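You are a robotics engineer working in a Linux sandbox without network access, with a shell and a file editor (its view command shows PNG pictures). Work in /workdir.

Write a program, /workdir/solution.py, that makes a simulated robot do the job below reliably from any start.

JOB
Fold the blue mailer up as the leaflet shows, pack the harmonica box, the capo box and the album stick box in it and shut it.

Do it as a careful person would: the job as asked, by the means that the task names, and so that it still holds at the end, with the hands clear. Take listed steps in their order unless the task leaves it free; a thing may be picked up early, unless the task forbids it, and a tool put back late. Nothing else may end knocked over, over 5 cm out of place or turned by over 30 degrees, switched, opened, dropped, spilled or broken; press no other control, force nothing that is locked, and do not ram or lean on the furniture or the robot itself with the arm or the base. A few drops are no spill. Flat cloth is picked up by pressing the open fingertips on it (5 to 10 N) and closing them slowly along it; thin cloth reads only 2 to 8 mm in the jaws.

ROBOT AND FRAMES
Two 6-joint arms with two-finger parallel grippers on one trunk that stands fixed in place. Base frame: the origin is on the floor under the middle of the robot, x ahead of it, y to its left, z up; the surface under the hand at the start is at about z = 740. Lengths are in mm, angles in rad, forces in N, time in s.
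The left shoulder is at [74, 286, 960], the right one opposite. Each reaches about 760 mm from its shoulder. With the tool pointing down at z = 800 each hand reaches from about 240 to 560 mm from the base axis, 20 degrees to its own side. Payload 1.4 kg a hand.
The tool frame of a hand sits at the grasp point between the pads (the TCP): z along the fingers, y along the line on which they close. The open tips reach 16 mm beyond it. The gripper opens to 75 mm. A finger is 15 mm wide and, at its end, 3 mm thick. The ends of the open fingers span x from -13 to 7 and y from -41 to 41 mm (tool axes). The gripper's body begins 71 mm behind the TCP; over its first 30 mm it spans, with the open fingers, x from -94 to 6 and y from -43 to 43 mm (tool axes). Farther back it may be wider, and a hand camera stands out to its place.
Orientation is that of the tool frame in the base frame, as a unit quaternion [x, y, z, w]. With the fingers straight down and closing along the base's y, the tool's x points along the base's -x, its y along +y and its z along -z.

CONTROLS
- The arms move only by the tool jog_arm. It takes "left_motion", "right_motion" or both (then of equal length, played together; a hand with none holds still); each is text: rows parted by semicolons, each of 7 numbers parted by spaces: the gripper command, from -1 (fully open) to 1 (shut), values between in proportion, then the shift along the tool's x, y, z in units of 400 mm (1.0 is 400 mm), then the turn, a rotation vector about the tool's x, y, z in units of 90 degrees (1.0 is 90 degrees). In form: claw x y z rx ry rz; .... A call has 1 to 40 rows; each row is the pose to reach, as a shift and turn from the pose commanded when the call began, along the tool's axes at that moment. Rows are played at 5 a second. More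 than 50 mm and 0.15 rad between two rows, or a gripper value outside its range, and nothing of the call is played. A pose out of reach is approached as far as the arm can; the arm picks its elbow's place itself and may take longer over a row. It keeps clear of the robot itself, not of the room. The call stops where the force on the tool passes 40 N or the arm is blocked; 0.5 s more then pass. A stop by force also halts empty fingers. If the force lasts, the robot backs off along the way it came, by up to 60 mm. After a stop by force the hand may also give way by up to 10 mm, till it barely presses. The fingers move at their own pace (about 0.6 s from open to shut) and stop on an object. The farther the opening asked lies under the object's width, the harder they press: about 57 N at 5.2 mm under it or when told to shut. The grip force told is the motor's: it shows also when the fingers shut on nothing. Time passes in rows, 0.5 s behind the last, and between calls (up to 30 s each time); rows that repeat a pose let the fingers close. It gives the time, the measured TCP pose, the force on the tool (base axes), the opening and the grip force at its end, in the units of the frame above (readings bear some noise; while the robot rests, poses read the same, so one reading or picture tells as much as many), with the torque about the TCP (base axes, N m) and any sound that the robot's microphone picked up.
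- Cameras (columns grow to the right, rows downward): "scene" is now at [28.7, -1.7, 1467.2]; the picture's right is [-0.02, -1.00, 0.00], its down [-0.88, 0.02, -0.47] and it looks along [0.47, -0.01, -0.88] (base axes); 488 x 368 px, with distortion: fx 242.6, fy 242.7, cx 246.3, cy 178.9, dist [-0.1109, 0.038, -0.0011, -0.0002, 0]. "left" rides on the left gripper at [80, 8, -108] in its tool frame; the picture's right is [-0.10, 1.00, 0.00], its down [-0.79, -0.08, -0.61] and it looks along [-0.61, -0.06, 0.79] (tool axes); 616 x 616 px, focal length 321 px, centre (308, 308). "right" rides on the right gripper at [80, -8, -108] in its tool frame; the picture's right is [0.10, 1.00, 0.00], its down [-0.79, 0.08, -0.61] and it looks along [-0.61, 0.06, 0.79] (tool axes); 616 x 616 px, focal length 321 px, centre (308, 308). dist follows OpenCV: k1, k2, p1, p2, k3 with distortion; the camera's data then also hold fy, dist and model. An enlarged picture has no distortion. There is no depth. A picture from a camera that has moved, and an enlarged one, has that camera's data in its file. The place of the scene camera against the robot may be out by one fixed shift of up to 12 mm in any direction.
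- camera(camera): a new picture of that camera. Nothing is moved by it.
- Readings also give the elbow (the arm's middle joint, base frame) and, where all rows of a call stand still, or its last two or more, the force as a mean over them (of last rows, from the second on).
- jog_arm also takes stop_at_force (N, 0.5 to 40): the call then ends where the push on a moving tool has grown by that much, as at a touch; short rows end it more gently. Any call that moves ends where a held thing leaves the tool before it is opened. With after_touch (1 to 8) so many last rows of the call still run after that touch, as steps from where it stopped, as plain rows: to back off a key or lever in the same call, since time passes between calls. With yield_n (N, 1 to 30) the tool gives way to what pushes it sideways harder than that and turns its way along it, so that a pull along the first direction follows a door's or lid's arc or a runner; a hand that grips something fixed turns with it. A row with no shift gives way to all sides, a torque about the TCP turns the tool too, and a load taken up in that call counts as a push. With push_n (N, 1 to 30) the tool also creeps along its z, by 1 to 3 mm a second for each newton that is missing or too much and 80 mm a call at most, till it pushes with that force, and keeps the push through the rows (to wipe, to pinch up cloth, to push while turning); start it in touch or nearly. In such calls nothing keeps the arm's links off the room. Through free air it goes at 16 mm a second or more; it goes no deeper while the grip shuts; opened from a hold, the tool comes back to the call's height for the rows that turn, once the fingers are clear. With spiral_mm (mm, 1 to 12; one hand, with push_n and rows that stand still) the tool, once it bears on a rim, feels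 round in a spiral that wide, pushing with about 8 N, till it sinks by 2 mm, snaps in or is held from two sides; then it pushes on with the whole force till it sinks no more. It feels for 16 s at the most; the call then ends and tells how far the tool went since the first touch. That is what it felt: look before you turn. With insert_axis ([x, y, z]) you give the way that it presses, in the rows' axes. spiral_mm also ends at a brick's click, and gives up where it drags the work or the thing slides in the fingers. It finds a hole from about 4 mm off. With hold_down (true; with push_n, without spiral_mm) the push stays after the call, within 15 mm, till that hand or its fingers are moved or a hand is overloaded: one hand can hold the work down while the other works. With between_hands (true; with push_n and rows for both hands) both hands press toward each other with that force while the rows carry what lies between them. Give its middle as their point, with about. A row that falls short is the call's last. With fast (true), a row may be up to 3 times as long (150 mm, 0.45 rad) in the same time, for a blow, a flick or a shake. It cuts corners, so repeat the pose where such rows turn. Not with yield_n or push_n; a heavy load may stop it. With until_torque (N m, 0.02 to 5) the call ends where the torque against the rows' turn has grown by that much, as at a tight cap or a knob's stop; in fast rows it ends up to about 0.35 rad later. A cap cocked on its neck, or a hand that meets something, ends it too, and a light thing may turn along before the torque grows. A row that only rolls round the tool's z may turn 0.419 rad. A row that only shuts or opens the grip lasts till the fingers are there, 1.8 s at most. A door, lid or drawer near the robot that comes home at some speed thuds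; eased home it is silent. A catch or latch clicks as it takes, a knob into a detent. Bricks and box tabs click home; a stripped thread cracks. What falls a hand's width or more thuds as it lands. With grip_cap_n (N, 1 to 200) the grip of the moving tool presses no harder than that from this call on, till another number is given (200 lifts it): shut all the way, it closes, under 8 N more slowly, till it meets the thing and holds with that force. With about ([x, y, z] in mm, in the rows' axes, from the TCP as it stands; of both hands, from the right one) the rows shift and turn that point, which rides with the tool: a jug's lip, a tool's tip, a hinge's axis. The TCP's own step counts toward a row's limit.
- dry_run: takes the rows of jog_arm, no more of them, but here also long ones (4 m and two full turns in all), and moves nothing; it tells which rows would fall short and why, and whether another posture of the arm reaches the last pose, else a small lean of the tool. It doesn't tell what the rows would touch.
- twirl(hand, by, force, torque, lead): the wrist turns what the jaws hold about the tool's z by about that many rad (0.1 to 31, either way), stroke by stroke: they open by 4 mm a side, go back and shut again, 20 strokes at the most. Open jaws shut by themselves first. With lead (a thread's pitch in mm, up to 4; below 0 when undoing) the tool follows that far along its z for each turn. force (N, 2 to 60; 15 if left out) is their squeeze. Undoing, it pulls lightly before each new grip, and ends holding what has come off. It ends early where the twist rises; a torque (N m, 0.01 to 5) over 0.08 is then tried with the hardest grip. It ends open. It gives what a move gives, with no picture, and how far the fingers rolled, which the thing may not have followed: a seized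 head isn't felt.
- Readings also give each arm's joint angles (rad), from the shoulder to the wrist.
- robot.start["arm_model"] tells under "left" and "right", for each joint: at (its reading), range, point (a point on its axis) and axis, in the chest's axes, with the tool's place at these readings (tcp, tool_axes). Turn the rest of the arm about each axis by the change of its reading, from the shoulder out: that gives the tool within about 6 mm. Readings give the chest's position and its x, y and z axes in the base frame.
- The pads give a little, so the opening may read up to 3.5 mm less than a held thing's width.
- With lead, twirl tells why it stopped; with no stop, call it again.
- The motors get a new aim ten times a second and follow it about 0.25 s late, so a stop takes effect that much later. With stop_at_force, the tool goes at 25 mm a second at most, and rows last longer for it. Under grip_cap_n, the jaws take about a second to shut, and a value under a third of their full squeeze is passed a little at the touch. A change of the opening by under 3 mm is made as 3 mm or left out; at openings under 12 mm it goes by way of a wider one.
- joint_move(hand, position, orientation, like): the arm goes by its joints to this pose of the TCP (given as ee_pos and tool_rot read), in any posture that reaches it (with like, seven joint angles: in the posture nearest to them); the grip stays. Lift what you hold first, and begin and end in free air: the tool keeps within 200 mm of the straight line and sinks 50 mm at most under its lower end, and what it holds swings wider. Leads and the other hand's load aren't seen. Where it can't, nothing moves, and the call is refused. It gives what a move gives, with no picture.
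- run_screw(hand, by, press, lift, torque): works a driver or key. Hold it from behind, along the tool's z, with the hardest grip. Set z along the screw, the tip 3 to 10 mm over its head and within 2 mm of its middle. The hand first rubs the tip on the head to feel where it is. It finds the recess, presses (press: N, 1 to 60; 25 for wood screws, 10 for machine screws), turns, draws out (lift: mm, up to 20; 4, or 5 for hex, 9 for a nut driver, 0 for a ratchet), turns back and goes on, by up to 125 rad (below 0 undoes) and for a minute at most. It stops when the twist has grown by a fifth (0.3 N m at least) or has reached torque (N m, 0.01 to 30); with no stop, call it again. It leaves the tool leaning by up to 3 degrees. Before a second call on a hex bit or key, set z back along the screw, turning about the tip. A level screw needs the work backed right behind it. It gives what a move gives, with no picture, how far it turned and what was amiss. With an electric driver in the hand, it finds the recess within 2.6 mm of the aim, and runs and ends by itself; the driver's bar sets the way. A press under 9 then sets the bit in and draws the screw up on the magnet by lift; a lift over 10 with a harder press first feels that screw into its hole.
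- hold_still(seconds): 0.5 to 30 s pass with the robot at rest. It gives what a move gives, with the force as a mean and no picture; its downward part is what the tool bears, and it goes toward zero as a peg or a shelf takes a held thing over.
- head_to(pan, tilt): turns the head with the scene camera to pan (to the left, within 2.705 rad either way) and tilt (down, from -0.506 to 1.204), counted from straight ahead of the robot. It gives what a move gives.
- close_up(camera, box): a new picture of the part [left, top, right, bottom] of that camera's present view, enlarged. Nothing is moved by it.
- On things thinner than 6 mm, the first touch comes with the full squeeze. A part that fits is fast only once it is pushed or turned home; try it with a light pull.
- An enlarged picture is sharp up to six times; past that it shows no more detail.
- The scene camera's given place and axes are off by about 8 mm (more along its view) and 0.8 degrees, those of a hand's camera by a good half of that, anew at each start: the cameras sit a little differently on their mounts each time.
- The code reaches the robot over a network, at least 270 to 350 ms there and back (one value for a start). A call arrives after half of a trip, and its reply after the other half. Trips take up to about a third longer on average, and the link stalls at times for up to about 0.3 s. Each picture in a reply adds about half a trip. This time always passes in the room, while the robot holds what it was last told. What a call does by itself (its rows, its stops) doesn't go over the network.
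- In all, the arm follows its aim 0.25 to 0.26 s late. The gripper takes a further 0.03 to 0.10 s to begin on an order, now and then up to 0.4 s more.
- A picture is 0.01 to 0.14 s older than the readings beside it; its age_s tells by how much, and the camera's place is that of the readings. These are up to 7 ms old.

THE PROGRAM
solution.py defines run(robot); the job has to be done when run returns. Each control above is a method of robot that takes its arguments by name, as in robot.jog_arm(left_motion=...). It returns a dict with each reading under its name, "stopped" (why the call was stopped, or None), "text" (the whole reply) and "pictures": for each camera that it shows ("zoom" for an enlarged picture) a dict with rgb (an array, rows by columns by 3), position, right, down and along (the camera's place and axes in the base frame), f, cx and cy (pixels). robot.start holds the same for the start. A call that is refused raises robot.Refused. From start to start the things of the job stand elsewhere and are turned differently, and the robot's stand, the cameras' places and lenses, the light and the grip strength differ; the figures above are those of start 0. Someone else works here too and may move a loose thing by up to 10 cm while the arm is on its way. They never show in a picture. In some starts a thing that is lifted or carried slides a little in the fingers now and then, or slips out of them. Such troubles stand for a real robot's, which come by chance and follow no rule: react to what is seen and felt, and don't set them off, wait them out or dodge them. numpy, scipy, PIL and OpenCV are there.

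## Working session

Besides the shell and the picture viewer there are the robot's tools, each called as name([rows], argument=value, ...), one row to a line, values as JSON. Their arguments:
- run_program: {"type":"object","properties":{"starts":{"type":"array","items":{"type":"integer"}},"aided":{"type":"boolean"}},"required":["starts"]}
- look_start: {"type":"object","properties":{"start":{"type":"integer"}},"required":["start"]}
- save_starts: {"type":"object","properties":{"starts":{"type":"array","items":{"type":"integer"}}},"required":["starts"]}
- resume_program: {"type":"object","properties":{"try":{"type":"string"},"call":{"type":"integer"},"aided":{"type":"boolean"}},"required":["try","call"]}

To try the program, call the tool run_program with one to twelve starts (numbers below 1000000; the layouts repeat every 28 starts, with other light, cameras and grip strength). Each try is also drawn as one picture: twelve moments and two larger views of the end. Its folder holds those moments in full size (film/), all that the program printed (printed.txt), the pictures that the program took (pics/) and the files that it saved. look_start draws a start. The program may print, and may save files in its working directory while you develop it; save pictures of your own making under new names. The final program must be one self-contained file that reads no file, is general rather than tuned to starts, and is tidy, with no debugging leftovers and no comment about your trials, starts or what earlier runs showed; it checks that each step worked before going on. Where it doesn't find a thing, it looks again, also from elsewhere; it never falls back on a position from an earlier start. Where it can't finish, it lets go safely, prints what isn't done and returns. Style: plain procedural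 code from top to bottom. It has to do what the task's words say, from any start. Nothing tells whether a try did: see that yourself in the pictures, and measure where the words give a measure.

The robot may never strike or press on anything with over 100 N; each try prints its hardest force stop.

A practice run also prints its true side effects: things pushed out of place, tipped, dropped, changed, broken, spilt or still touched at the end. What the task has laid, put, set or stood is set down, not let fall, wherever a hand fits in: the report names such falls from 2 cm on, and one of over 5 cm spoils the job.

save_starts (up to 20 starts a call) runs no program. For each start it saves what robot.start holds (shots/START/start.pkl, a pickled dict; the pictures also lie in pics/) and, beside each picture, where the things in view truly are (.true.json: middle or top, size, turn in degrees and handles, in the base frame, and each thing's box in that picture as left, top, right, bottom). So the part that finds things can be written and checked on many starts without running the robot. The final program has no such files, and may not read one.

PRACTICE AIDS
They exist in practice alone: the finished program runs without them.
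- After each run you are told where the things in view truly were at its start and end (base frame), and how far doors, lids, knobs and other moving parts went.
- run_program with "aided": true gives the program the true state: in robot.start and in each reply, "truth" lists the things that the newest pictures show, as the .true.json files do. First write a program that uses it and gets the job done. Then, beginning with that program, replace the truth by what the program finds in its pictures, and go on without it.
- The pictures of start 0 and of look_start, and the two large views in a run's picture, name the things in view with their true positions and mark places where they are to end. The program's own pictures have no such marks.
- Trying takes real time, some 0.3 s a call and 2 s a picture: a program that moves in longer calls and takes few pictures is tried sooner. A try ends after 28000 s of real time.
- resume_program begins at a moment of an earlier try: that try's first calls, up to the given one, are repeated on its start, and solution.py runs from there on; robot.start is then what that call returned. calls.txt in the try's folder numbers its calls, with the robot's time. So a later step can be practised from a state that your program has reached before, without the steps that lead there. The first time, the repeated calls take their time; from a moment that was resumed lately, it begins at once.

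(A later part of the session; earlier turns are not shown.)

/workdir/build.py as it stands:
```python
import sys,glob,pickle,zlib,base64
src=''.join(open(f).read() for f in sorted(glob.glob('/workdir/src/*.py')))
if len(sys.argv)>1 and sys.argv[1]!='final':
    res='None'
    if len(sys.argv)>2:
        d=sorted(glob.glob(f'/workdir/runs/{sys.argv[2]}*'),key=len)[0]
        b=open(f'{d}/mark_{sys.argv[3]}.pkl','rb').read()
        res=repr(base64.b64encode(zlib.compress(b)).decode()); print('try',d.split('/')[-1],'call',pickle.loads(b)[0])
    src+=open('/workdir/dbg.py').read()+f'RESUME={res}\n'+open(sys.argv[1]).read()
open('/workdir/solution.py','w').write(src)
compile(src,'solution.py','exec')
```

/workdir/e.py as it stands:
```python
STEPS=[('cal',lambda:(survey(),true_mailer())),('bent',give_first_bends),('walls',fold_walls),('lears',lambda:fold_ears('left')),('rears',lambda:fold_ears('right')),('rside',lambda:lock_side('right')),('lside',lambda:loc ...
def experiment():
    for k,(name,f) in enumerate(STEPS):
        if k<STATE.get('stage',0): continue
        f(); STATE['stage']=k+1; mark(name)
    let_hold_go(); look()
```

```bash
cd /workdir && wc -l src/* e.py dbg.py build.py
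```

```text
  368 src/a_arm.py
   50 src/ab_card.py
  313 src/b_see.py
  175 src/bb_look.py
  134 src/c_hands.py
   62 src/cc_plan.py
  366 src/d_fold.py
   91 src/g_main.py
    6 e.py
  128 dbg.py
   11 build.py
 1704 total
```

```bash
cd /workdir && cat src/a_arm.py src/ab_card.py
```

```text
"""Fold the blue mailer, pack the three boxes and shut it.

Lengths are in mm and angles in degrees unless a name says otherwise.  The mailer's
frame has its origin on the table under the middle of the floor panel, u to the
right along its long side, v toward its back wall and z up.
"""
import cv2
import numpy as np
from scipy.ndimage import map_coordinates
from scipy.optimize import least_squares
from scipy.spatial.transform import Rotation

TABLE = 740.0
HANDS = ("left", "right")
SIDE_OF = {"left": -1, "right": 1}
JOINTS = [0, 1, 3, 4, 5, 6]
OPEN = 75.0
TIP = np.array([1.0, 0.0, 16.0])
PALM = np.array([6.0, 0.0, -71.0])
WRIST = np.array([-44.1, 0.0, -166.3])
UP = np.array([0.0, 0.0, 1.0])
STIFFNESS = np.array([80.0, 80.0, 80.0, 12.0, 12.0, 12.0])  # N m per rad
SAG = np.array([0.0, 1.0, 2.1, 7.3, 14.0, 2.0]) / 1000  # rad per N m, beyond the readings
PLAY = np.array([7, 22, 13, 12, 12, 11]) / 1000  # rad by which friction holds each joint back
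BACKLASH = np.array([2.9, 1.3, 0.4, 0.3, 0.3, 1.1]) / 1000  # rad
PARKED = np.array([-0.65, 0.15, 1.6, 1.3, 1.57, -0.5])
STATE = {}


class Trouble(Exception):
    """A step of the job could not be done."""


# ---------------------------------------------------------------- geometry

def unit(v):
    v = np.asarray(v, float)
    return v / np.linalg.norm(v)


def spin(vector):
    """Rotation matrix of a rotation vector in radians."""
    return cv2.Rodrigues(np.asarray(vector, float))[0]


def spin_of(matrix):
    """Rotation vector of a rotation matrix."""
    return Rotation.from_matrix(matrix).as_rotvec()


def turn(axis, degrees):
    return spin(unit(axis) * np.radians(degrees))


def sin(degrees):
    return np.sin(np.radians(degrees))


def cos(degrees):
    return np.cos(np.radians(degrees))


def axes(pointing, closing):
    """Tool axes with the fingers along `pointing` and the jaws closing along `closing`."""
    z = unit(pointing)
    y = unit(np.asarray(closing, float) - z * np.dot(closing, z))
    return np.column_stack([np.cross(y, z), y, z])


# ---------------------------------------------------------------- the arms

def call(name, **arguments):
    reply = getattr(STATE["robot"], name)(**arguments)
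    if "left_ee_pos" in reply:
        STATE["reading"] = reply
        STATE["clicks"] += sum(line.count("click") for line in reply["text"].splitlines() if line.startswith("heard"))
    return reply


def motors(hand):
    return np.array(STATE["reading"][hand + "_joint angles"])[JOINTS]


def joints(hand):
    return motors(hand) - BACKLASH * STATE[hand]["way"]


def opening(hand):
    return STATE["reading"][hand + "_opening"]


def set_up_arm(hand, start):
    model = start["arm_model"][hand]
    chest = np.array(start["chest position"])
    axis = np.array(model["axis"])[JOINTS]
    arm = STATE[hand] = {
        "at": np.array(model["at"])[JOINTS],
        "range": np.array(model["range"])[JOINTS],
        "point": np.array(model["point"])[JOINTS] + chest,
        "axis": axis / np.linalg.norm(axis, axis=1)[:, None],
        "tcp": np.array(model["tcp"]) + chest,
        "tool": Rotation.from_matrix(np.array(model["tool_axes"]).T).as_matrix(),
        "errors": np.zeros(18),
        "usual": np.array([PLAY, np.zeros(6)]),
        "play": PLAY,
        "bias": np.zeros(6),
        "way": np.zeros(6),
        "grip": OPEN,
        "force": np.zeros(3),
        "lags": [],
        "presses with": TIP,
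    }
    arm.update(goal=motors(hand), sent=motors(hand))


def chain(hand, q):
    """Tool pose, joint points and joint axes as the motors' readings give them."""
    arm = STATE[hand]
    rotation, shift, points, directions = np.eye(3), np.zeros(3), [], []
    for point, axis, angle in zip(arm["point"], arm["axis"], q - arm["at"]):
        points.append(rotation @ point + shift)
        directions.append(rotation @ axis)
        step = spin(axis * angle)
        shift = shift + rotation @ (point - step @ point)
        rotation = rotation @ step
    return rotation @ arm["tcp"] + shift, rotation @ arm["tool"], np.array(points), np.array(directions)


def true_chain(hand, q, errors=None):
    """The same with the arm's sag and its calibrated joint offsets and mounting error."""
    errors = STATE[hand]["errors"] if errors is None else errors
    p, tool, points, directions = chain(hand, q + errors[:6])
    arms = 1.2 * (p + tool @ [-35, 0, -110] - points)  # kg mm about each joint
    arms[1:3] += 0.95 * points[3] + 0.45 * points[2] - 1.4 * points[1:3]
    arms[1] += 0.6 * (points[2] - points[1])
    sag = (SAG * 0.00981 * (arms[:, 0] * directions[:, 1] - arms[:, 1] * directions[:, 0]))[:, None] * directions
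    p, tool = p + np.cross(sag, p - points).sum(0), spin(sag.sum(0)) @ tool
    lean, foot = spin(errors[9:12]), points[0]
    return (lean @ (p - foot) + foot + errors[6:9], lean @ tool,
            (points - foot) @ lean.T + foot + errors[6:9], directions @ lean.T)


def pose(hand):
    """Where the tool is now."""
    return true_chain(hand, joints(hand))[:2]


def aim(hand):
    """Where the tool was last asked to be."""
    return true_chain(hand, STATE[hand]["goal"])[:2]


def rough_angles(hand, p, tool):
    """Joint angles for arrays of tool poses in closed form, and how many mm of reach they leave to spare."""
    arm, side = STATE[hand], SIDE_OF[hand]
    x, y, z = (p + tool @ WRIST - arm["errors"][6:9] - arm["point"][0]).T
    azimuth = np.arctan2(y, x)
    pitch, yaw, roll = (Rotation.from_rotvec(-azimuth[:, None] * UP) * Rotation.from_matrix(tool)).as_euler("YXZ").T
    pitch %= 2 * np.pi
    out, high = np.hypot(x, y) - 20 - 74 * np.sin(pitch), z - 41 - 74 * np.cos(pitch)
    span = np.hypot(out, high)
    bend = np.arccos(np.clip((span ** 2 - 264 ** 2 - 252.2 ** 2) / (2 * 264 * 252.2), -1, 0.99))
    shoulder = np.arctan2(out, high) - np.arctan2(252.2 * np.sin(bend), 264 + 252.2 * np.cos(bend))
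    q = np.column_stack([side * azimuth, shoulder, bend + 0.24, pitch - shoulder - bend - 0.24,
                         np.pi / 2 + side * yaw, side * roll]) - arm["errors"][:6]
    to_limits = np.minimum(q - arm["range"][:, 0], arm["range"][:, 1] - q).min(1)
    return q, np.minimum(514 - span, 150 * (to_limits - 0.04))


def solve(hand, p, tool, q=None, margin=0.04):
    """Joint angles for a tool pose, and by how many mm they miss it."""
    low, high = STATE[hand]["range"].T + [[margin], [-margin]]
    low[2] = 0.33
    q = np.clip(rough_angles(hand, p[None], tool[None])[0][0] if q is None else q, low, high)
    for _ in range(40):
        at, now, points, directions = true_chain(hand, q)
        miss = np.r_[p - at, 100 * spin_of(tool @ now.T)]
        if np.linalg.norm(miss) < 0.05:
            break
        jacobian = np.vstack([np.cross(directions, at - points).T, 100 * directions.T])
        step = np.linalg.solve(jacobian.T @ jacobian + 20 * np.eye(6), jacobian.T @ miss)
        free = ~(((q <= low) & (step < 0)) | ((q >= high) & (step > 0)))
        if not free.all():
            jacobian = jacobian * free
            step = np.linalg.solve(jacobian.T @ jacobian + 20 * np.eye(6), jacobian.T @ miss)
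        if np.abs(step).max() < 1e-4:
            break
        q = np.clip(q + step * min(1, 0.4 / np.abs(step).max()), low, high)
    return q, np.linalg.norm(miss)


def swing(hand, q):
    """Go by the joints; this also tells the robot's own aim afresh."""
    arm = STATE[hand]
    p, tool = chain(hand, q)[:2]
    call("joint_move", hand=hand, position=p.tolist(),
         orientation=Rotation.from_matrix(tool).as_quat().tolist(), like=np.insert(q, 2, 0).tolist())
    arm.update(goal=q.copy(), sent=q.copy(), way=np.zeros(6), force=np.zeros(3))


def take_up_aims(reply, moving):
    """After a call that was cut short, start afresh from where the arms are; a hand that held on presses again."""
    for hand in HANDS:
        if "commanded pose is now the measured one" in reply["text"]:
            STATE[hand].update(sent=motors(hand), way=np.zeros(6))
            if hand in moving:
                STATE[hand].update(goal=joints(hand), force=np.zeros(3))
        elif hand in moving:
            swing(hand, motors(hand))
    for hand in HANDS:
        arm = STATE[hand]
        if hand not in moving and arm["force"].any():
            play({hand: [(arm["goal"], arm["grip"], arm["force"])]})


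def send(rows, **options):
    """Play rows of (joint angles, opening) for one hand or both; True if all were played."""
    count = len(next(iter(rows.values())))
    for first in range(0, count, 40):
        motions = {}
        for hand, part in rows.items():
            p0, tool0 = chain(hand, STATE[hand]["sent"])[:2]
            lines = []
            for q, grip in part[first:first + 40]:
                p, tool = chain(hand, q)[:2]
                row = [1 - 2 * grip / OPEN, *(tool0.T @ (p - p0) / 400), *(spin_of(tool0.T @ tool) / (np.pi / 2))]
                lines.append(" ".join("%.5f" % x for x in row))
            motions[hand + "_motion"] = ";".join(lines)
            STATE[hand].update(sent=q, grip=grip)
        reply = call("jog_arm", **motions, **options)
        if reply["stopped"] or "out of reach" in reply["text"]:
            take_up_aims(reply, rows)
            return False
    return True


def levers(hand, q):
    """How far the point that presses goes for each radian of each joint, and the joints' axes."""
    p, tool, points, directions = true_chain(hand, q)
    return np.cross(directions, p + tool @ STATE[hand]["presses with"] - points), directions


def strain(hand, q, force):
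    """How far the joints' aims must lie beyond them for the fingertips to give this force.

    The force is cut down where the tool would trail its aim so far that the arm counts as blocked.
    """
    if not force.any():
        return np.zeros(6)
    lever, directions = levers(hand, q)
    give = lever @ force / 1000 / STIFFNESS
    return give * min(1, 0.27 / np.linalg.norm(give @ directions))


def play(paths, rest=2, **options):
    """Follow paths of (joint angles, opening, force), leading each joint by its friction play."""
    aims = {}
    for hand, path in paths.items():
        arm = STATE[hand]
        aims[hand] = [(arm["sent"], arm["grip"])]
        for q, grip, force in path:
            way = np.clip(arm["way"] + (q - arm["goal"]) / 0.002, -1, 1)
            led = q + strain(hand, q, force) + way * arm["play"] + arm["bias"]
            aims[hand].append((np.clip(led, arm["range"][:, 0] + 0.01, arm["range"][:, 1] - 0.01), grip))
            arm.update(goal=q, way=way, force=force)
    rows = {hand: [] for hand in paths}
    for k in range(1, len(next(iter(aims.values())))):
        parts = 1
        for hand in paths:
            (p0, tool0), (p1, tool1) = (chain(hand, aims[hand][i][0])[:2] for i in (k - 1, k))
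            need = max(np.linalg.norm(p1 - p0) / 46, np.linalg.norm(spin_of(tool0.T @ tool1)) / 0.14)
            parts = max(parts, int(np.ceil(need)))
        for hand in paths:
            (q0, _), (q1, grip) = aims[hand][k - 1:k + 1]
            rows[hand] += [(q0 + (q1 - q0) * (i + 1) / parts, grip) for i in range(parts)]
    return send({hand: part + part[-1:] * rest for hand, part in rows.items()}, **options)


def move(left=None, right=None, step=35.0, rest=2, **options):
    """Go in straight lines through waypoints (place, axes, opening, force); None keeps a value."""
    ways = {hand: way if isinstance(way, list) else [way]
            for hand, way in zip(HANDS, (left, right)) if way is not None}
    last = {hand: (*aim(hand), STATE[hand]["grip"], STATE[hand]["force"]) for hand in ways}
    angles = {hand: STATE[hand]["goal"] for hand in ways}
    paths = {hand: [] for hand in ways}
    for k in range(max(len(way) for way in ways.values())):
        ahead, count = {}, 1
        for hand, way in ways.items():
            given = (*way[min(k, len(way) - 1)], None, None, None)
            ahead[hand] = [old if new is None else new for old, new in zip(last[hand], given)]
            shift = np.linalg.norm(ahead[hand][0] - last[hand][0])
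            twist = np.linalg.norm(spin_of(last[hand][1].T @ ahead[hand][1]))
            press = np.linalg.norm(ahead[hand][3] - last[hand][3])
            count = max(count, int(np.ceil(max(shift / step, twist / 0.115, press / 4) - 0.02)))
        for hand in ways:
            (p0, tool0, _, force0), (p1, tool1, grip, force1) = last[hand], ahead[hand]
            twist = spin_of(tool0.T @ tool1)
            for share in np.arange(1, count + 1) / count:
                angles[hand], miss = solve(hand, p0 + (p1 - p0) * share, tool0 @ spin(twist * share), angles[hand])
                STATE["miss"] = max(STATE.get("miss", 0), miss)
                paths[hand].append((angles[hand], min(grip, OPEN), force0 + (force1 - force0) * share))
        last = ahead
    return play(paths, rest, **options)


def lack(hand):
    """How far the fingertips are short of their aim."""
    (p, tool), (p_aim, tool_aim) = pose(hand), aim(hand)
    return p_aim - p + (tool_aim - tool) @ TIP


def follow(most=8.0, level=False, **ways):
    """Go through waypoints against a resistance, adding the force that it turns out to need.

    `most` limits that force; with `level` the push downward is left as it is given.
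    """
    mask = np.array([1, 1, not level])
    extra = {hand: np.zeros(3) for hand in ways}
    for stage in zip(*ways.values()):
        if not move(**{hand: (*w[:3], w[3] + extra[hand]) for hand, w in zip(ways, stage)}, step=14, rest=1):
            return False
        for hand in ways:
            lever = levers(hand, STATE[hand]["goal"])[0]
            give = lever.T @ (lever / STIFFNESS[:, None]) / 1000
            extra[hand] += 0.7 * mask * np.linalg.solve(give + 0.5 * np.eye(3), mask * lack(hand))
            extra[hand] *= min(1, most / (np.linalg.norm(extra[hand]) + 1e-9))
    return True


def travel(left=None, right=None, rest=2):
    """Go by the joints to (joint angles, opening), both hands together."""
    goals = {hand: goal for hand, goal in zip(HANDS, (left, right)) if goal is not None}
    for hand in goals:
        STATE[hand]["play"], STATE[hand]["bias"] = STATE[hand]["usual"].copy()
    count = 1 + int(max(np.abs(q - STATE[hand]["goal"]).max() for hand, (q, _) in goals.items()) / 0.09)
    return play({hand: [(STATE[hand]["goal"] + (q - STATE[hand]["goal"]) * (i + 1) / count, grip, np.zeros(3))
                        for i in range(count)] for hand, (q, grip) in goals.items()}, rest)


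def settle(*hands, within=1.0, tries=3):
    """In free air, work off what the tools still lack of their aims, and lead the joints that much more from here on."""
    for attempt in range(tries + 1):
        rows = {}
        for hand in hands:
            arm = STATE[hand]
            short = np.clip(arm["goal"] - joints(hand), -0.02, 0.02)
            arm["play"] = np.clip(arm["play"] + arm["way"] * short / 2, 0, 0.05)
            arm["bias"] = np.clip(arm["bias"] + np.abs(arm["way"]) * short / 2, -0.03, 0.03)
            if np.linalg.norm(lack(hand)) > within and attempt < tries:
                arm["way"] = np.where(np.abs(short) > 0.0015, np.sign(short), arm["way"])
                led = arm["goal"] + arm["way"] * arm["play"] + arm["bias"]
                rows[hand] = [(np.clip(led, arm["range"][:, 0] + 0.01, arm["range"][:, 1] - 0.01), arm["grip"])] * 3
        if not rows:
            return
        send(rows)
        hands = list(rows)


def note_lag(hand):
    """Learn the joints' friction play from where a free move has come to rest."""
    arm = STATE[hand]
    arm["lags"].append((arm["way"].copy(), arm["sent"] - joints(hand)))
    way, lag = (np.array(column) for column in zip(*arm["lags"]))
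    for j in range(6):
        used = np.abs(way[:, j]) > 0.99
        rows = np.vstack([np.column_stack([way[used, j], np.ones(used.sum())]), [[0.5, 0], [0, 0.7]]])
        fit = np.linalg.lstsq(rows, np.r_[lag[used, j], 0.5 * PLAY[j], 0], rcond=None)[0]
        arm["usual"][:, j] = np.clip(fit, [0, -0.012], [0.04, 0.012])


# ---------------------------------------------------------------- the mailer

CARD = 2.8


def card_panels():
    """Each panel's parent, a point on its crease, the way out from it and its outline on the flat blank."""
    panels = {
        "floor": (None, None, None, [(-103.3, -59), (103.3, -59), (103.3, 59), (-103.3, 59)]),
        "front": ("floor", (0, -59), (0, -1), [(-100.5, -131.8), (100.5, -131.8), (100.5, -59), (-100.5, -59)]),
        "back": ("floor", (0, 59), (0, 1), [(-100.5, 59), (100.5, 59), (100.5, 131.8), (-100.5, 131.8)]),
        "lid": ("back", (0, 131.8), (0, 1), [(-92.3, 131.8), (92.3, 131.8), (92.3, 245.5), (-92.3, 245.5)]),
        "flap": ("lid", (0, 245.5), (0, 1), [(-87.2, 245.5), (87.2, 245.5), (87.2, 289), (81, 304.5), (65, 310.9),
                                             (-65, 310.9), (-81, 304.5), (-87.2, 289)]),
    }
    for side, s in SIDE_OF.items():
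        def mirrored(outline, t=1):
            return [(s * u, t * v) for u, v in outline][::s * t]

        ear = [(100, 62), (151, 62), (154.4, 66), (154.4, 114.2), (130, 127.9), (100, 130)]
        wing = [(92.1, 133.5), (110, 137.8), (125.8, 146.5), (135.9, 155.2), (145.6, 166.6), (155, 181.6), (155, 215.7),
                (92.1, 238.4)]
        panels.update({
            side + " front ear": ("front", (s * 100, -95), (s, 0), mirrored(ear, -1)),
            side + " back ear": ("back", (s * 100, 95), (s, 0), mirrored(ear)),
            side + " outer": ("floor", (s * 103.3, 0), (s, 0),
                              mirrored([(103.3, -60.2), (176.4, -60.2), (176.4, 60.2), (103.3, 60.2)])),
            side + " top": (side + " outer", (s * 176.4, 0), (s, 0),
                            mirrored([(176.4, -56.3), (183.2, -56), (183.2, 56), (176.4, 56.3)])),
            side + " inner": (side + " top", (s * 183.2, 0), (s, 0),
                              mirrored([(183.2, -56), (253.3, -53), (253.3, 53), (183.2, 56)])),
            side + " wing": ("lid", (s * 92.1, 190), (s, 0), mirrored(wing)),
        })
    return panels


PANELS = card_panels()


def folded(name, points, folds):
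    """Where points (u, v, height over the mid-plane) of a panel of the flat blank lie with these folds made."""
    points = np.asarray(points, float)
    while name != "floor":
        parent, crease, out, _ = PANELS[name]
        crease = np.array([*crease, 0.0])
        points = (points - crease) @ turn([out[1], -out[0], 0], folds.get(name, 0.0)).T + crease
        name = parent
    return points + CARD / 2 * UP
```

```bash
cd /workdir && cat src/c_hands.py src/cc_plan.py src/g_main.py e.py build.py
```

```text
# ---------------------------------------------------------------- hand work on the mailer

CREEP = 1.12  # how much farther sliding fingertips go than the card under them


def other(hand):
    return HANDS[hand == "left"]


def at(point, lean, grip=0.0, finger=0, force=(0, 0, 0), mirror=1):
    """A waypoint with a fingertip at a point of the mailer's frame.

    `lean` is (camera, tilt, pitch): the azimuth of the hand's camera side, the fingers' tilt from
    straight down toward a quarter turn left of it, and their pitch away from it.  `finger` is 0 for
    the middle between the tips, else +1 for the finger that a positive tilt lowers or -1 for the other.
    """
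    camera, tilt, pitch = lean
    flip = np.array([mirror, 1, 1])
    x = heading(flip * [cos(camera), sin(camera), 0])
    tool = np.column_stack([x, np.cross(-UP, x), -UP]) @ turn([1, 0, 0], mirror * tilt) @ turn([0, 1, 0], -pitch)
    tip = TIP + [0, mirror * finger * (grip / 2 + 1), 0]
    return place(flip * point) - tool @ tip, tool, grip, heading(flip * force)


def raised(waypoint, height):
    return waypoint[0] + height * UP, waypoint[1], waypoint[2], np.zeros(3)


def angles_for(hand, waypoint):
    q, miss = solve(hand, *waypoint[:2])
    if miss > 8:
        raise Trouble(f"a place is out of the {hand} hand's reach")
    return q, waypoint[2]


def go_to(**waypoints):
    travel(**{hand: angles_for(hand, waypoint) for hand, waypoint in waypoints.items()}, rest=0)


def rise(*hands, height=90):
    """Take the pressure off and go straight up."""
    move(**{hand: [raised((*aim(hand), None), 0), raised((*aim(hand), None), height)] for hand in hands}, rest=0)


def park(*hands):
    away = {hand: (PARKED, 0.0) for hand in hands if np.abs(STATE[hand]["goal"] - PARKED).max() > 0.05}
    if away:
        travel(**away)


def bear_down(newtons, height=90, **waypoints):
    """Come down from above and press the fingertips on these places."""
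    go_to(**{hand: raised(w, height) for hand, w in waypoints.items()})
    for above, within in ((20, 4), (8, 1.5)):
        move(**{hand: raised(w, above) for hand, w in waypoints.items()})
        settle(*waypoints, within=within)
    move(**{hand: [raised(w, 0), (*w[:3], -newtons * UP)] for hand, w in waypoints.items()})


def reaching(hand, spot):
    """A waypoint with the shut fingers on a spot of the room, leaning outward as far as the reach needs."""
    away = (spot - STATE[hand]["point"][0]) * [1, 1, 0]
    across = np.cross(UP, unit(away))
    tool = turn(across, -np.interp(np.linalg.norm(away), [400, 540, 600], [0, 28, 44])) @ axes(-UP, across)
    return spot - tool @ TIP, tool, 0.0, np.zeros(3)


def along_slide(goal, what, beyond=CREEP):
    """What a function gives at each stage of a slide of the mailer to a new pose."""
    start = np.array(STATE["mailer"])
    stages = []
    for share in np.linspace(0, beyond, 2 + int(max(np.abs(goal - start) * [1, 1, 3]) / 20)):
        STATE["mailer"] = start + (goal - start) * share
        stages.append(what())
    STATE["mailer"] = start
    return stages


def slide(goal, **holds):
    """Press the hands on the mailer, each as its function gives, and slide it to a new pose."""
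    ways = {hand: along_slide(goal, hold) for hand, hold in holds.items()}
    bear_down(10, **{hand: way[0] for hand, way in ways.items()})
    for hand, way in ways.items():
        steps = np.diff([p + tool @ TIP for p, tool, _, _ in way], axis=0)
        ways[hand] = [(*w[:3], 10 * (0.45 * step / max(np.linalg.norm(step), 3) - UP)) for w, step in zip(way[1:], steps)]
    follow(6, True, **{hand: way + way[-1:] for hand, way in ways.items()})
    rise(*ways)


def slide_flat(goal, spots):
    """Slide the flat blank by the two of these spots that the hands reach best."""
    track = np.array(along_slide(goal, lambda: place(spots)))
    cost = {}
    for hand in HANDS:
        reach = np.linalg.norm((track - STATE[hand]["point"][0])[..., :2], axis=2)
        cost[hand] = (np.maximum(reach - 470, 0) + 4 * np.maximum(reach - 580, 0) + 4 * np.maximum(290 - reach, 0)
                      + 4 * np.maximum(290 - track[..., 0], 0)).max(0)
    apart = (track[:, :, None, 1] - track[:, None, :, 1]).min(0)
    total = cost["left"][:, None] + cost["right"] + 4 * np.maximum(150 - apart, 0) + 0.3 * np.maximum(300 - apart, 0)
    left, right = np.unravel_index(total.argmin(), total.shape)
    slide(goal, left=lambda: reaching("left", place(spots[left])), right=lambda: reaching("right", place(spots[right])))


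def arc(wall, along, radius, angle):
    """A point that swings with a wall of the floor: `along` its crease, `radius` out and `angle` up."""
    _, crease, out, _ = PANELS[wall]
    out = np.array([*out, 0.0])
    return np.array([*crease, CARD / 2]) + along * np.abs(np.cross(UP, out)) + radius * (out * cos(angle) + UP * sin(angle))


def swung(waypoint, wall, angle):
    """A waypoint carried round a wall's crease as if the hand were fixed to the wall."""
    _, crease, out, _ = PANELS[wall]
    pivot, step = place([*crease, CARD / 2]), turn(heading([out[1], -out[0], 0]), angle)
    return pivot + step @ (waypoint[0] - pivot), step @ waypoint[1], waypoint[2], step @ waypoint[3]


def pinch(hand, newtons):
    """Shut the jaws on a panel that lies between them."""
    move(**{hand: (None, None, 8.0)})
    move(**{hand: (None, None, 0.0)}, rest=5, grip_cap_n=newtons)
    return 0.7 < opening(hand) < 7


def carry(hand, goal):
    """Move the mailer to a new pose by the panel that this hand grips."""
    p, tool = aim(hand)
    p, tool = (p - place([0, 0, 0])) @ turn(UP, STATE["mailer"][2]), turn(UP, -STATE["mailer"][2]) @ tool
    move(**{hand: (None, None, None, np.zeros(3))}, rest=0)
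    move(**{hand: along_slide(goal, lambda: (place(p), heading(tool.T).T), 1.0)[1:]}, step=15)
    settle(hand, within=2)
    STATE["mailer"] = np.array(goal)


# ---------------------------------------------------------------- choosing where the mailer stands

POSES = np.array(np.meshgrid(np.arange(280, 481, 10.0), np.arange(20, 351, 15.0), np.arange(-115, -44, 5.0))).reshape(3, -1).T
PLATE_FRONT, PLATE_TOP = 165.0, 866.0
BULGES = np.array([(93, 0, -126, 22), (-86, -38, -78, 20), (-86, 38, -78, 20), (-4, -38, -78, 20), (-4, 38, -78, 20), (*WRIST, 36)])


def carried(poses, points):
    """Points of the room that go with the mailer to each of these poses, and the turns that take them there."""
    turns = Rotation.from_rotvec(np.radians(poses[:, 2:] - STATE["mailer"][2]) * UP).as_matrix()
    origins = np.column_stack([poses[:, :2], np.full(len(poses), TABLE)])
    return (np.atleast_2d(points) - place([0, 0, 0])) @ turns.transpose(0, 2, 1) + origins[:, None], turns


def distance_to(things, points):
    """How far points of the room are from the "low" or the "tall" things on the table, seen from above."""
    return map_coordinates(STATE[things], np.moveaxis((points[..., :2] - CORNER) / GRAIN, -1, 0), order=1, mode="nearest")


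def reach_to_spare(poses, **ways):
    """For each pose of the mailer, how many mm these waypoints keep from the arms' limits, the robot and other things."""
    spares = []
    for hand, way in ways.items():
        for p, tool, grip, force in way:
            moved, turns = carried(poses, p)
            q, reach = rough_angles(hand, moved[:, 0], turns @ tool)
            shape = np.vstack([[(1, s * grip / 2, 12, 4) for s in (-1, 1)], BULGES, BULGES[-1]])
            balls = moved + shape[:, :3] @ (turns @ tool).transpose(0, 2, 1)
            azimuth, pitch = SIDE_OF[hand] * q[:, 0], q[:, 1:4].sum(1)
            balls[:, -1] += 68 * np.column_stack([-np.cos(pitch) * np.cos(azimuth), -np.cos(pitch) * np.sin(azimuth), np.sin(pitch)])
            plate = np.hypot(np.maximum(balls[..., 0] - PLATE_FRONT, 0), np.maximum(balls[..., 2] - PLATE_TOP + 2 * force[2], 0)) - 22
            low = np.maximum(distance_to("low", balls) - 5, balls[..., 2] - TABLE - 32)
            tall = distance_to("tall", balls) - 10 + 0.2 * (balls[..., 2] - TABLE)
            spares += [reach, (np.min([plate, low, tall], axis=0) - shape[:, 3]).min(1)]
    return np.min(spares, axis=0)


def room_to_spare(poses):
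    """For each pose, how many mm the mailer itself keeps from other things."""
    points = np.vstack([folded(name, np.linspace(FACES[name][0], np.roll(FACES[name][0], -1, 0), 3).reshape(-1, 3), STATE["folds"])
                        for name in PANELS])
    moved = carried(poses, place(points))[0]
    return np.where(points[:, 2] < 40, distance_to("low", moved), distance_to("tall", moved)).min(1) - 8


def on_table(poses, points):
    """For each pose, how many mm these points of the mailer's frame keep from the table's near edge."""
    return carried(poses, place(points))[0][..., 0].min(1) - STATE["edge"] - 8


def choose_pose(needs, liked=None):
    """A pose near the liked or present one that has a free way to it and leaves most to spare for all these needs."""
    now = STATE["mailer"]
    poses = np.vstack([now, POSES])
    spares = np.min([need(poses) for need in (room_to_spare, *needs)], axis=0)
    cost = 25 * np.maximum(8 - spares, 0) + np.linalg.norm((poses - (now if liked is None else liked)) * [1, 1, 3], axis=1)
    cost[0] -= (40 + 25 * max(8 - spares[0], 0)) * (spares[0] > 0)
    least = min(room_to_spare(poses[:1])[0] - 1, 0)
    best = next(k for k in np.argsort(cost) if room_to_spare(np.linspace(now, poses[k], 8)).min() > least)
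    return poses[best], spares[best]


# ---------------------------------------------------------------- the job

WORK_AT = {"right": np.array([420.0, 170.0, -85.0]), "left": np.array([435.0, 90.0, -92.0])}


def far_from(goal):
    return np.abs((goal - STATE["mailer"]) * [1, 1, 3]).max() > 10


def give_first_bends():
    """Loosen the panels that are lifted later, sliding the blank to where the hands reach them."""
    needs = {name: lambda poses, name=name: np.max(list(ways_to_loosen(poses, name).values()), axis=0) for name in FLIPS}
    needs["back"] = lambda poses: np.minimum(spare_to_lift_back_wall(poses), np.maximum(*(spare_for_inner_wall(poses, h) for h in HANDS)))
    shifts, slid = dict.fromkeys(FLIPS, 1.0), 0
    for _ in range(24):
        look(*(name for name in FLIPS if fold(name)))
        left = [name for name in FLIPS if fold(name) < 9]
        ready = [name for name in left if needs[name](STATE["mailer"][None])[0] > 0]
        for jobs in filter(None, (left + ["back"], ready, left, left[:1] + ["back"], left[:1])):
            goal, spare = choose_pose([needs[job] for job in jobs])
            if spare > 0:
                break
        if spare > min(needs[job](STATE["mailer"][None])[0] for job in jobs) + 6 + 3 * slid and far_from(goal) and slid < 3:
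            slide_flat(goal, SLIDE_SPOTS)
            park(*HANDS)
            slid += 1
        elif not left:
            return
        else:
            shifts[jobs[0]] = loosen(jobs[0], shifts[jobs[0]])
            slid = 0
    raise Trouble("the panels did not keep a first bend")


def overbent(name, aim, least, step, most):
    """Fold with `step`, farther each time, till the fold keeps at least this angle."""
    for top in np.minimum(aim + np.arange(3) * 7, most):
        step(top)
        look(name)
        if fold(name) >= least:
            return
    if fold(name) < least - 8:
        raise Trouble(f"the {name} fold does not stay")


def stand_where(*needs):
    """Carry the mailer by an inner wall to where there is room for these needs."""
    for _ in range(3):
        goal = choose_pose(needs, WORK_AT["right"])[0]
        if not far_from(goal):
            return
        carry_by_side(goal)
        look()


def fold_walls():
    def front(poses):
        return np.min([spare_for_front_wall(poses), *(spare_for_hold(poses, hand) for hand in HANDS)], axis=0)

    overbent("back", 92, 42, lift_back_wall, 98)
    together = choose_pose([spare_for_back_wall, front], WORK_AT["right"])[1] > 0
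    stand_where(spare_for_back_wall, *([front] if together else []))
    overbent("back", 150, 78, raise_back_wall, 156)
    stand_where(front)
    overbent("front", 140, 76, raise_front_wall, 150)


def fold_ears(hand):
    for end in ("back", "front"):
        def step(top):
            hold_for(hand, lambda poses: spare_for_ears(poses, hand), WORK_AT[hand])
            fold_ear(hand, end, top)

        overbent(f"{hand} {end} ear", 140, 79, step, 150)


def lock_side(hand):
    for _ in range(3):
        hold_for(hand, lambda poses: spare_for_side(poses, hand), WORK_AT[hand])
        if hand == "right":
            right_back_wall()
        if fold(hand + " outer") < 30:
            raise_side(hand)
            look(hand + " outer")
        if roll_side(hand):
            STATE["folds"].update({f"{hand} {part}": 90 for part in ("front ear", "back ear", "outer", "top", "inner")})
            return
        raise Trouble("no click")
    raise Trouble(f"the {hand} side's tabs did not click home")
STEPS=[('cal',lambda:(survey(),true_mailer())),('bent',give_first_bends),('walls',fold_walls),('lears',lambda:fold_ears('left')),('rears',lambda:fold_ears('right')),('rside',lambda:lock_side('right')),('lside',lambda:lock_side('left'))]
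def experiment():
    for k,(name,f) in enumerate(STEPS):
        if k<STATE.get('stage',0): continue
        f(); STATE['stage']=k+1; mark(name)
    let_hold_go(); look()
import sys,glob,pickle,zlib,base64
src=''.join(open(f).read() for f in sorted(glob.glob('/workdir/src/*.py')))
if len(sys.argv)>1 and sys.argv[1]!='final':
    res='None'
    if len(sys.argv)>2:
        d=sorted(glob.glob(f'/workdir/runs/{sys.argv[2]}*'),key=len)[0]
        b=open(f'{d}/mark_{sys.argv[3]}.pkl','rb').read()
        res=repr(base64.b64encode(zlib.compress(b)).decode()); print('try',d.split('/')[-1],'call',pickle.loads(b)[0])
    src+=open('/workdir/dbg.py').read()+f'RESUME={res}\n'+open(sys.argv[1]).read()
open('/workdir/solution.py','w').write(src)
compile(src,'solution.py','exec')
```

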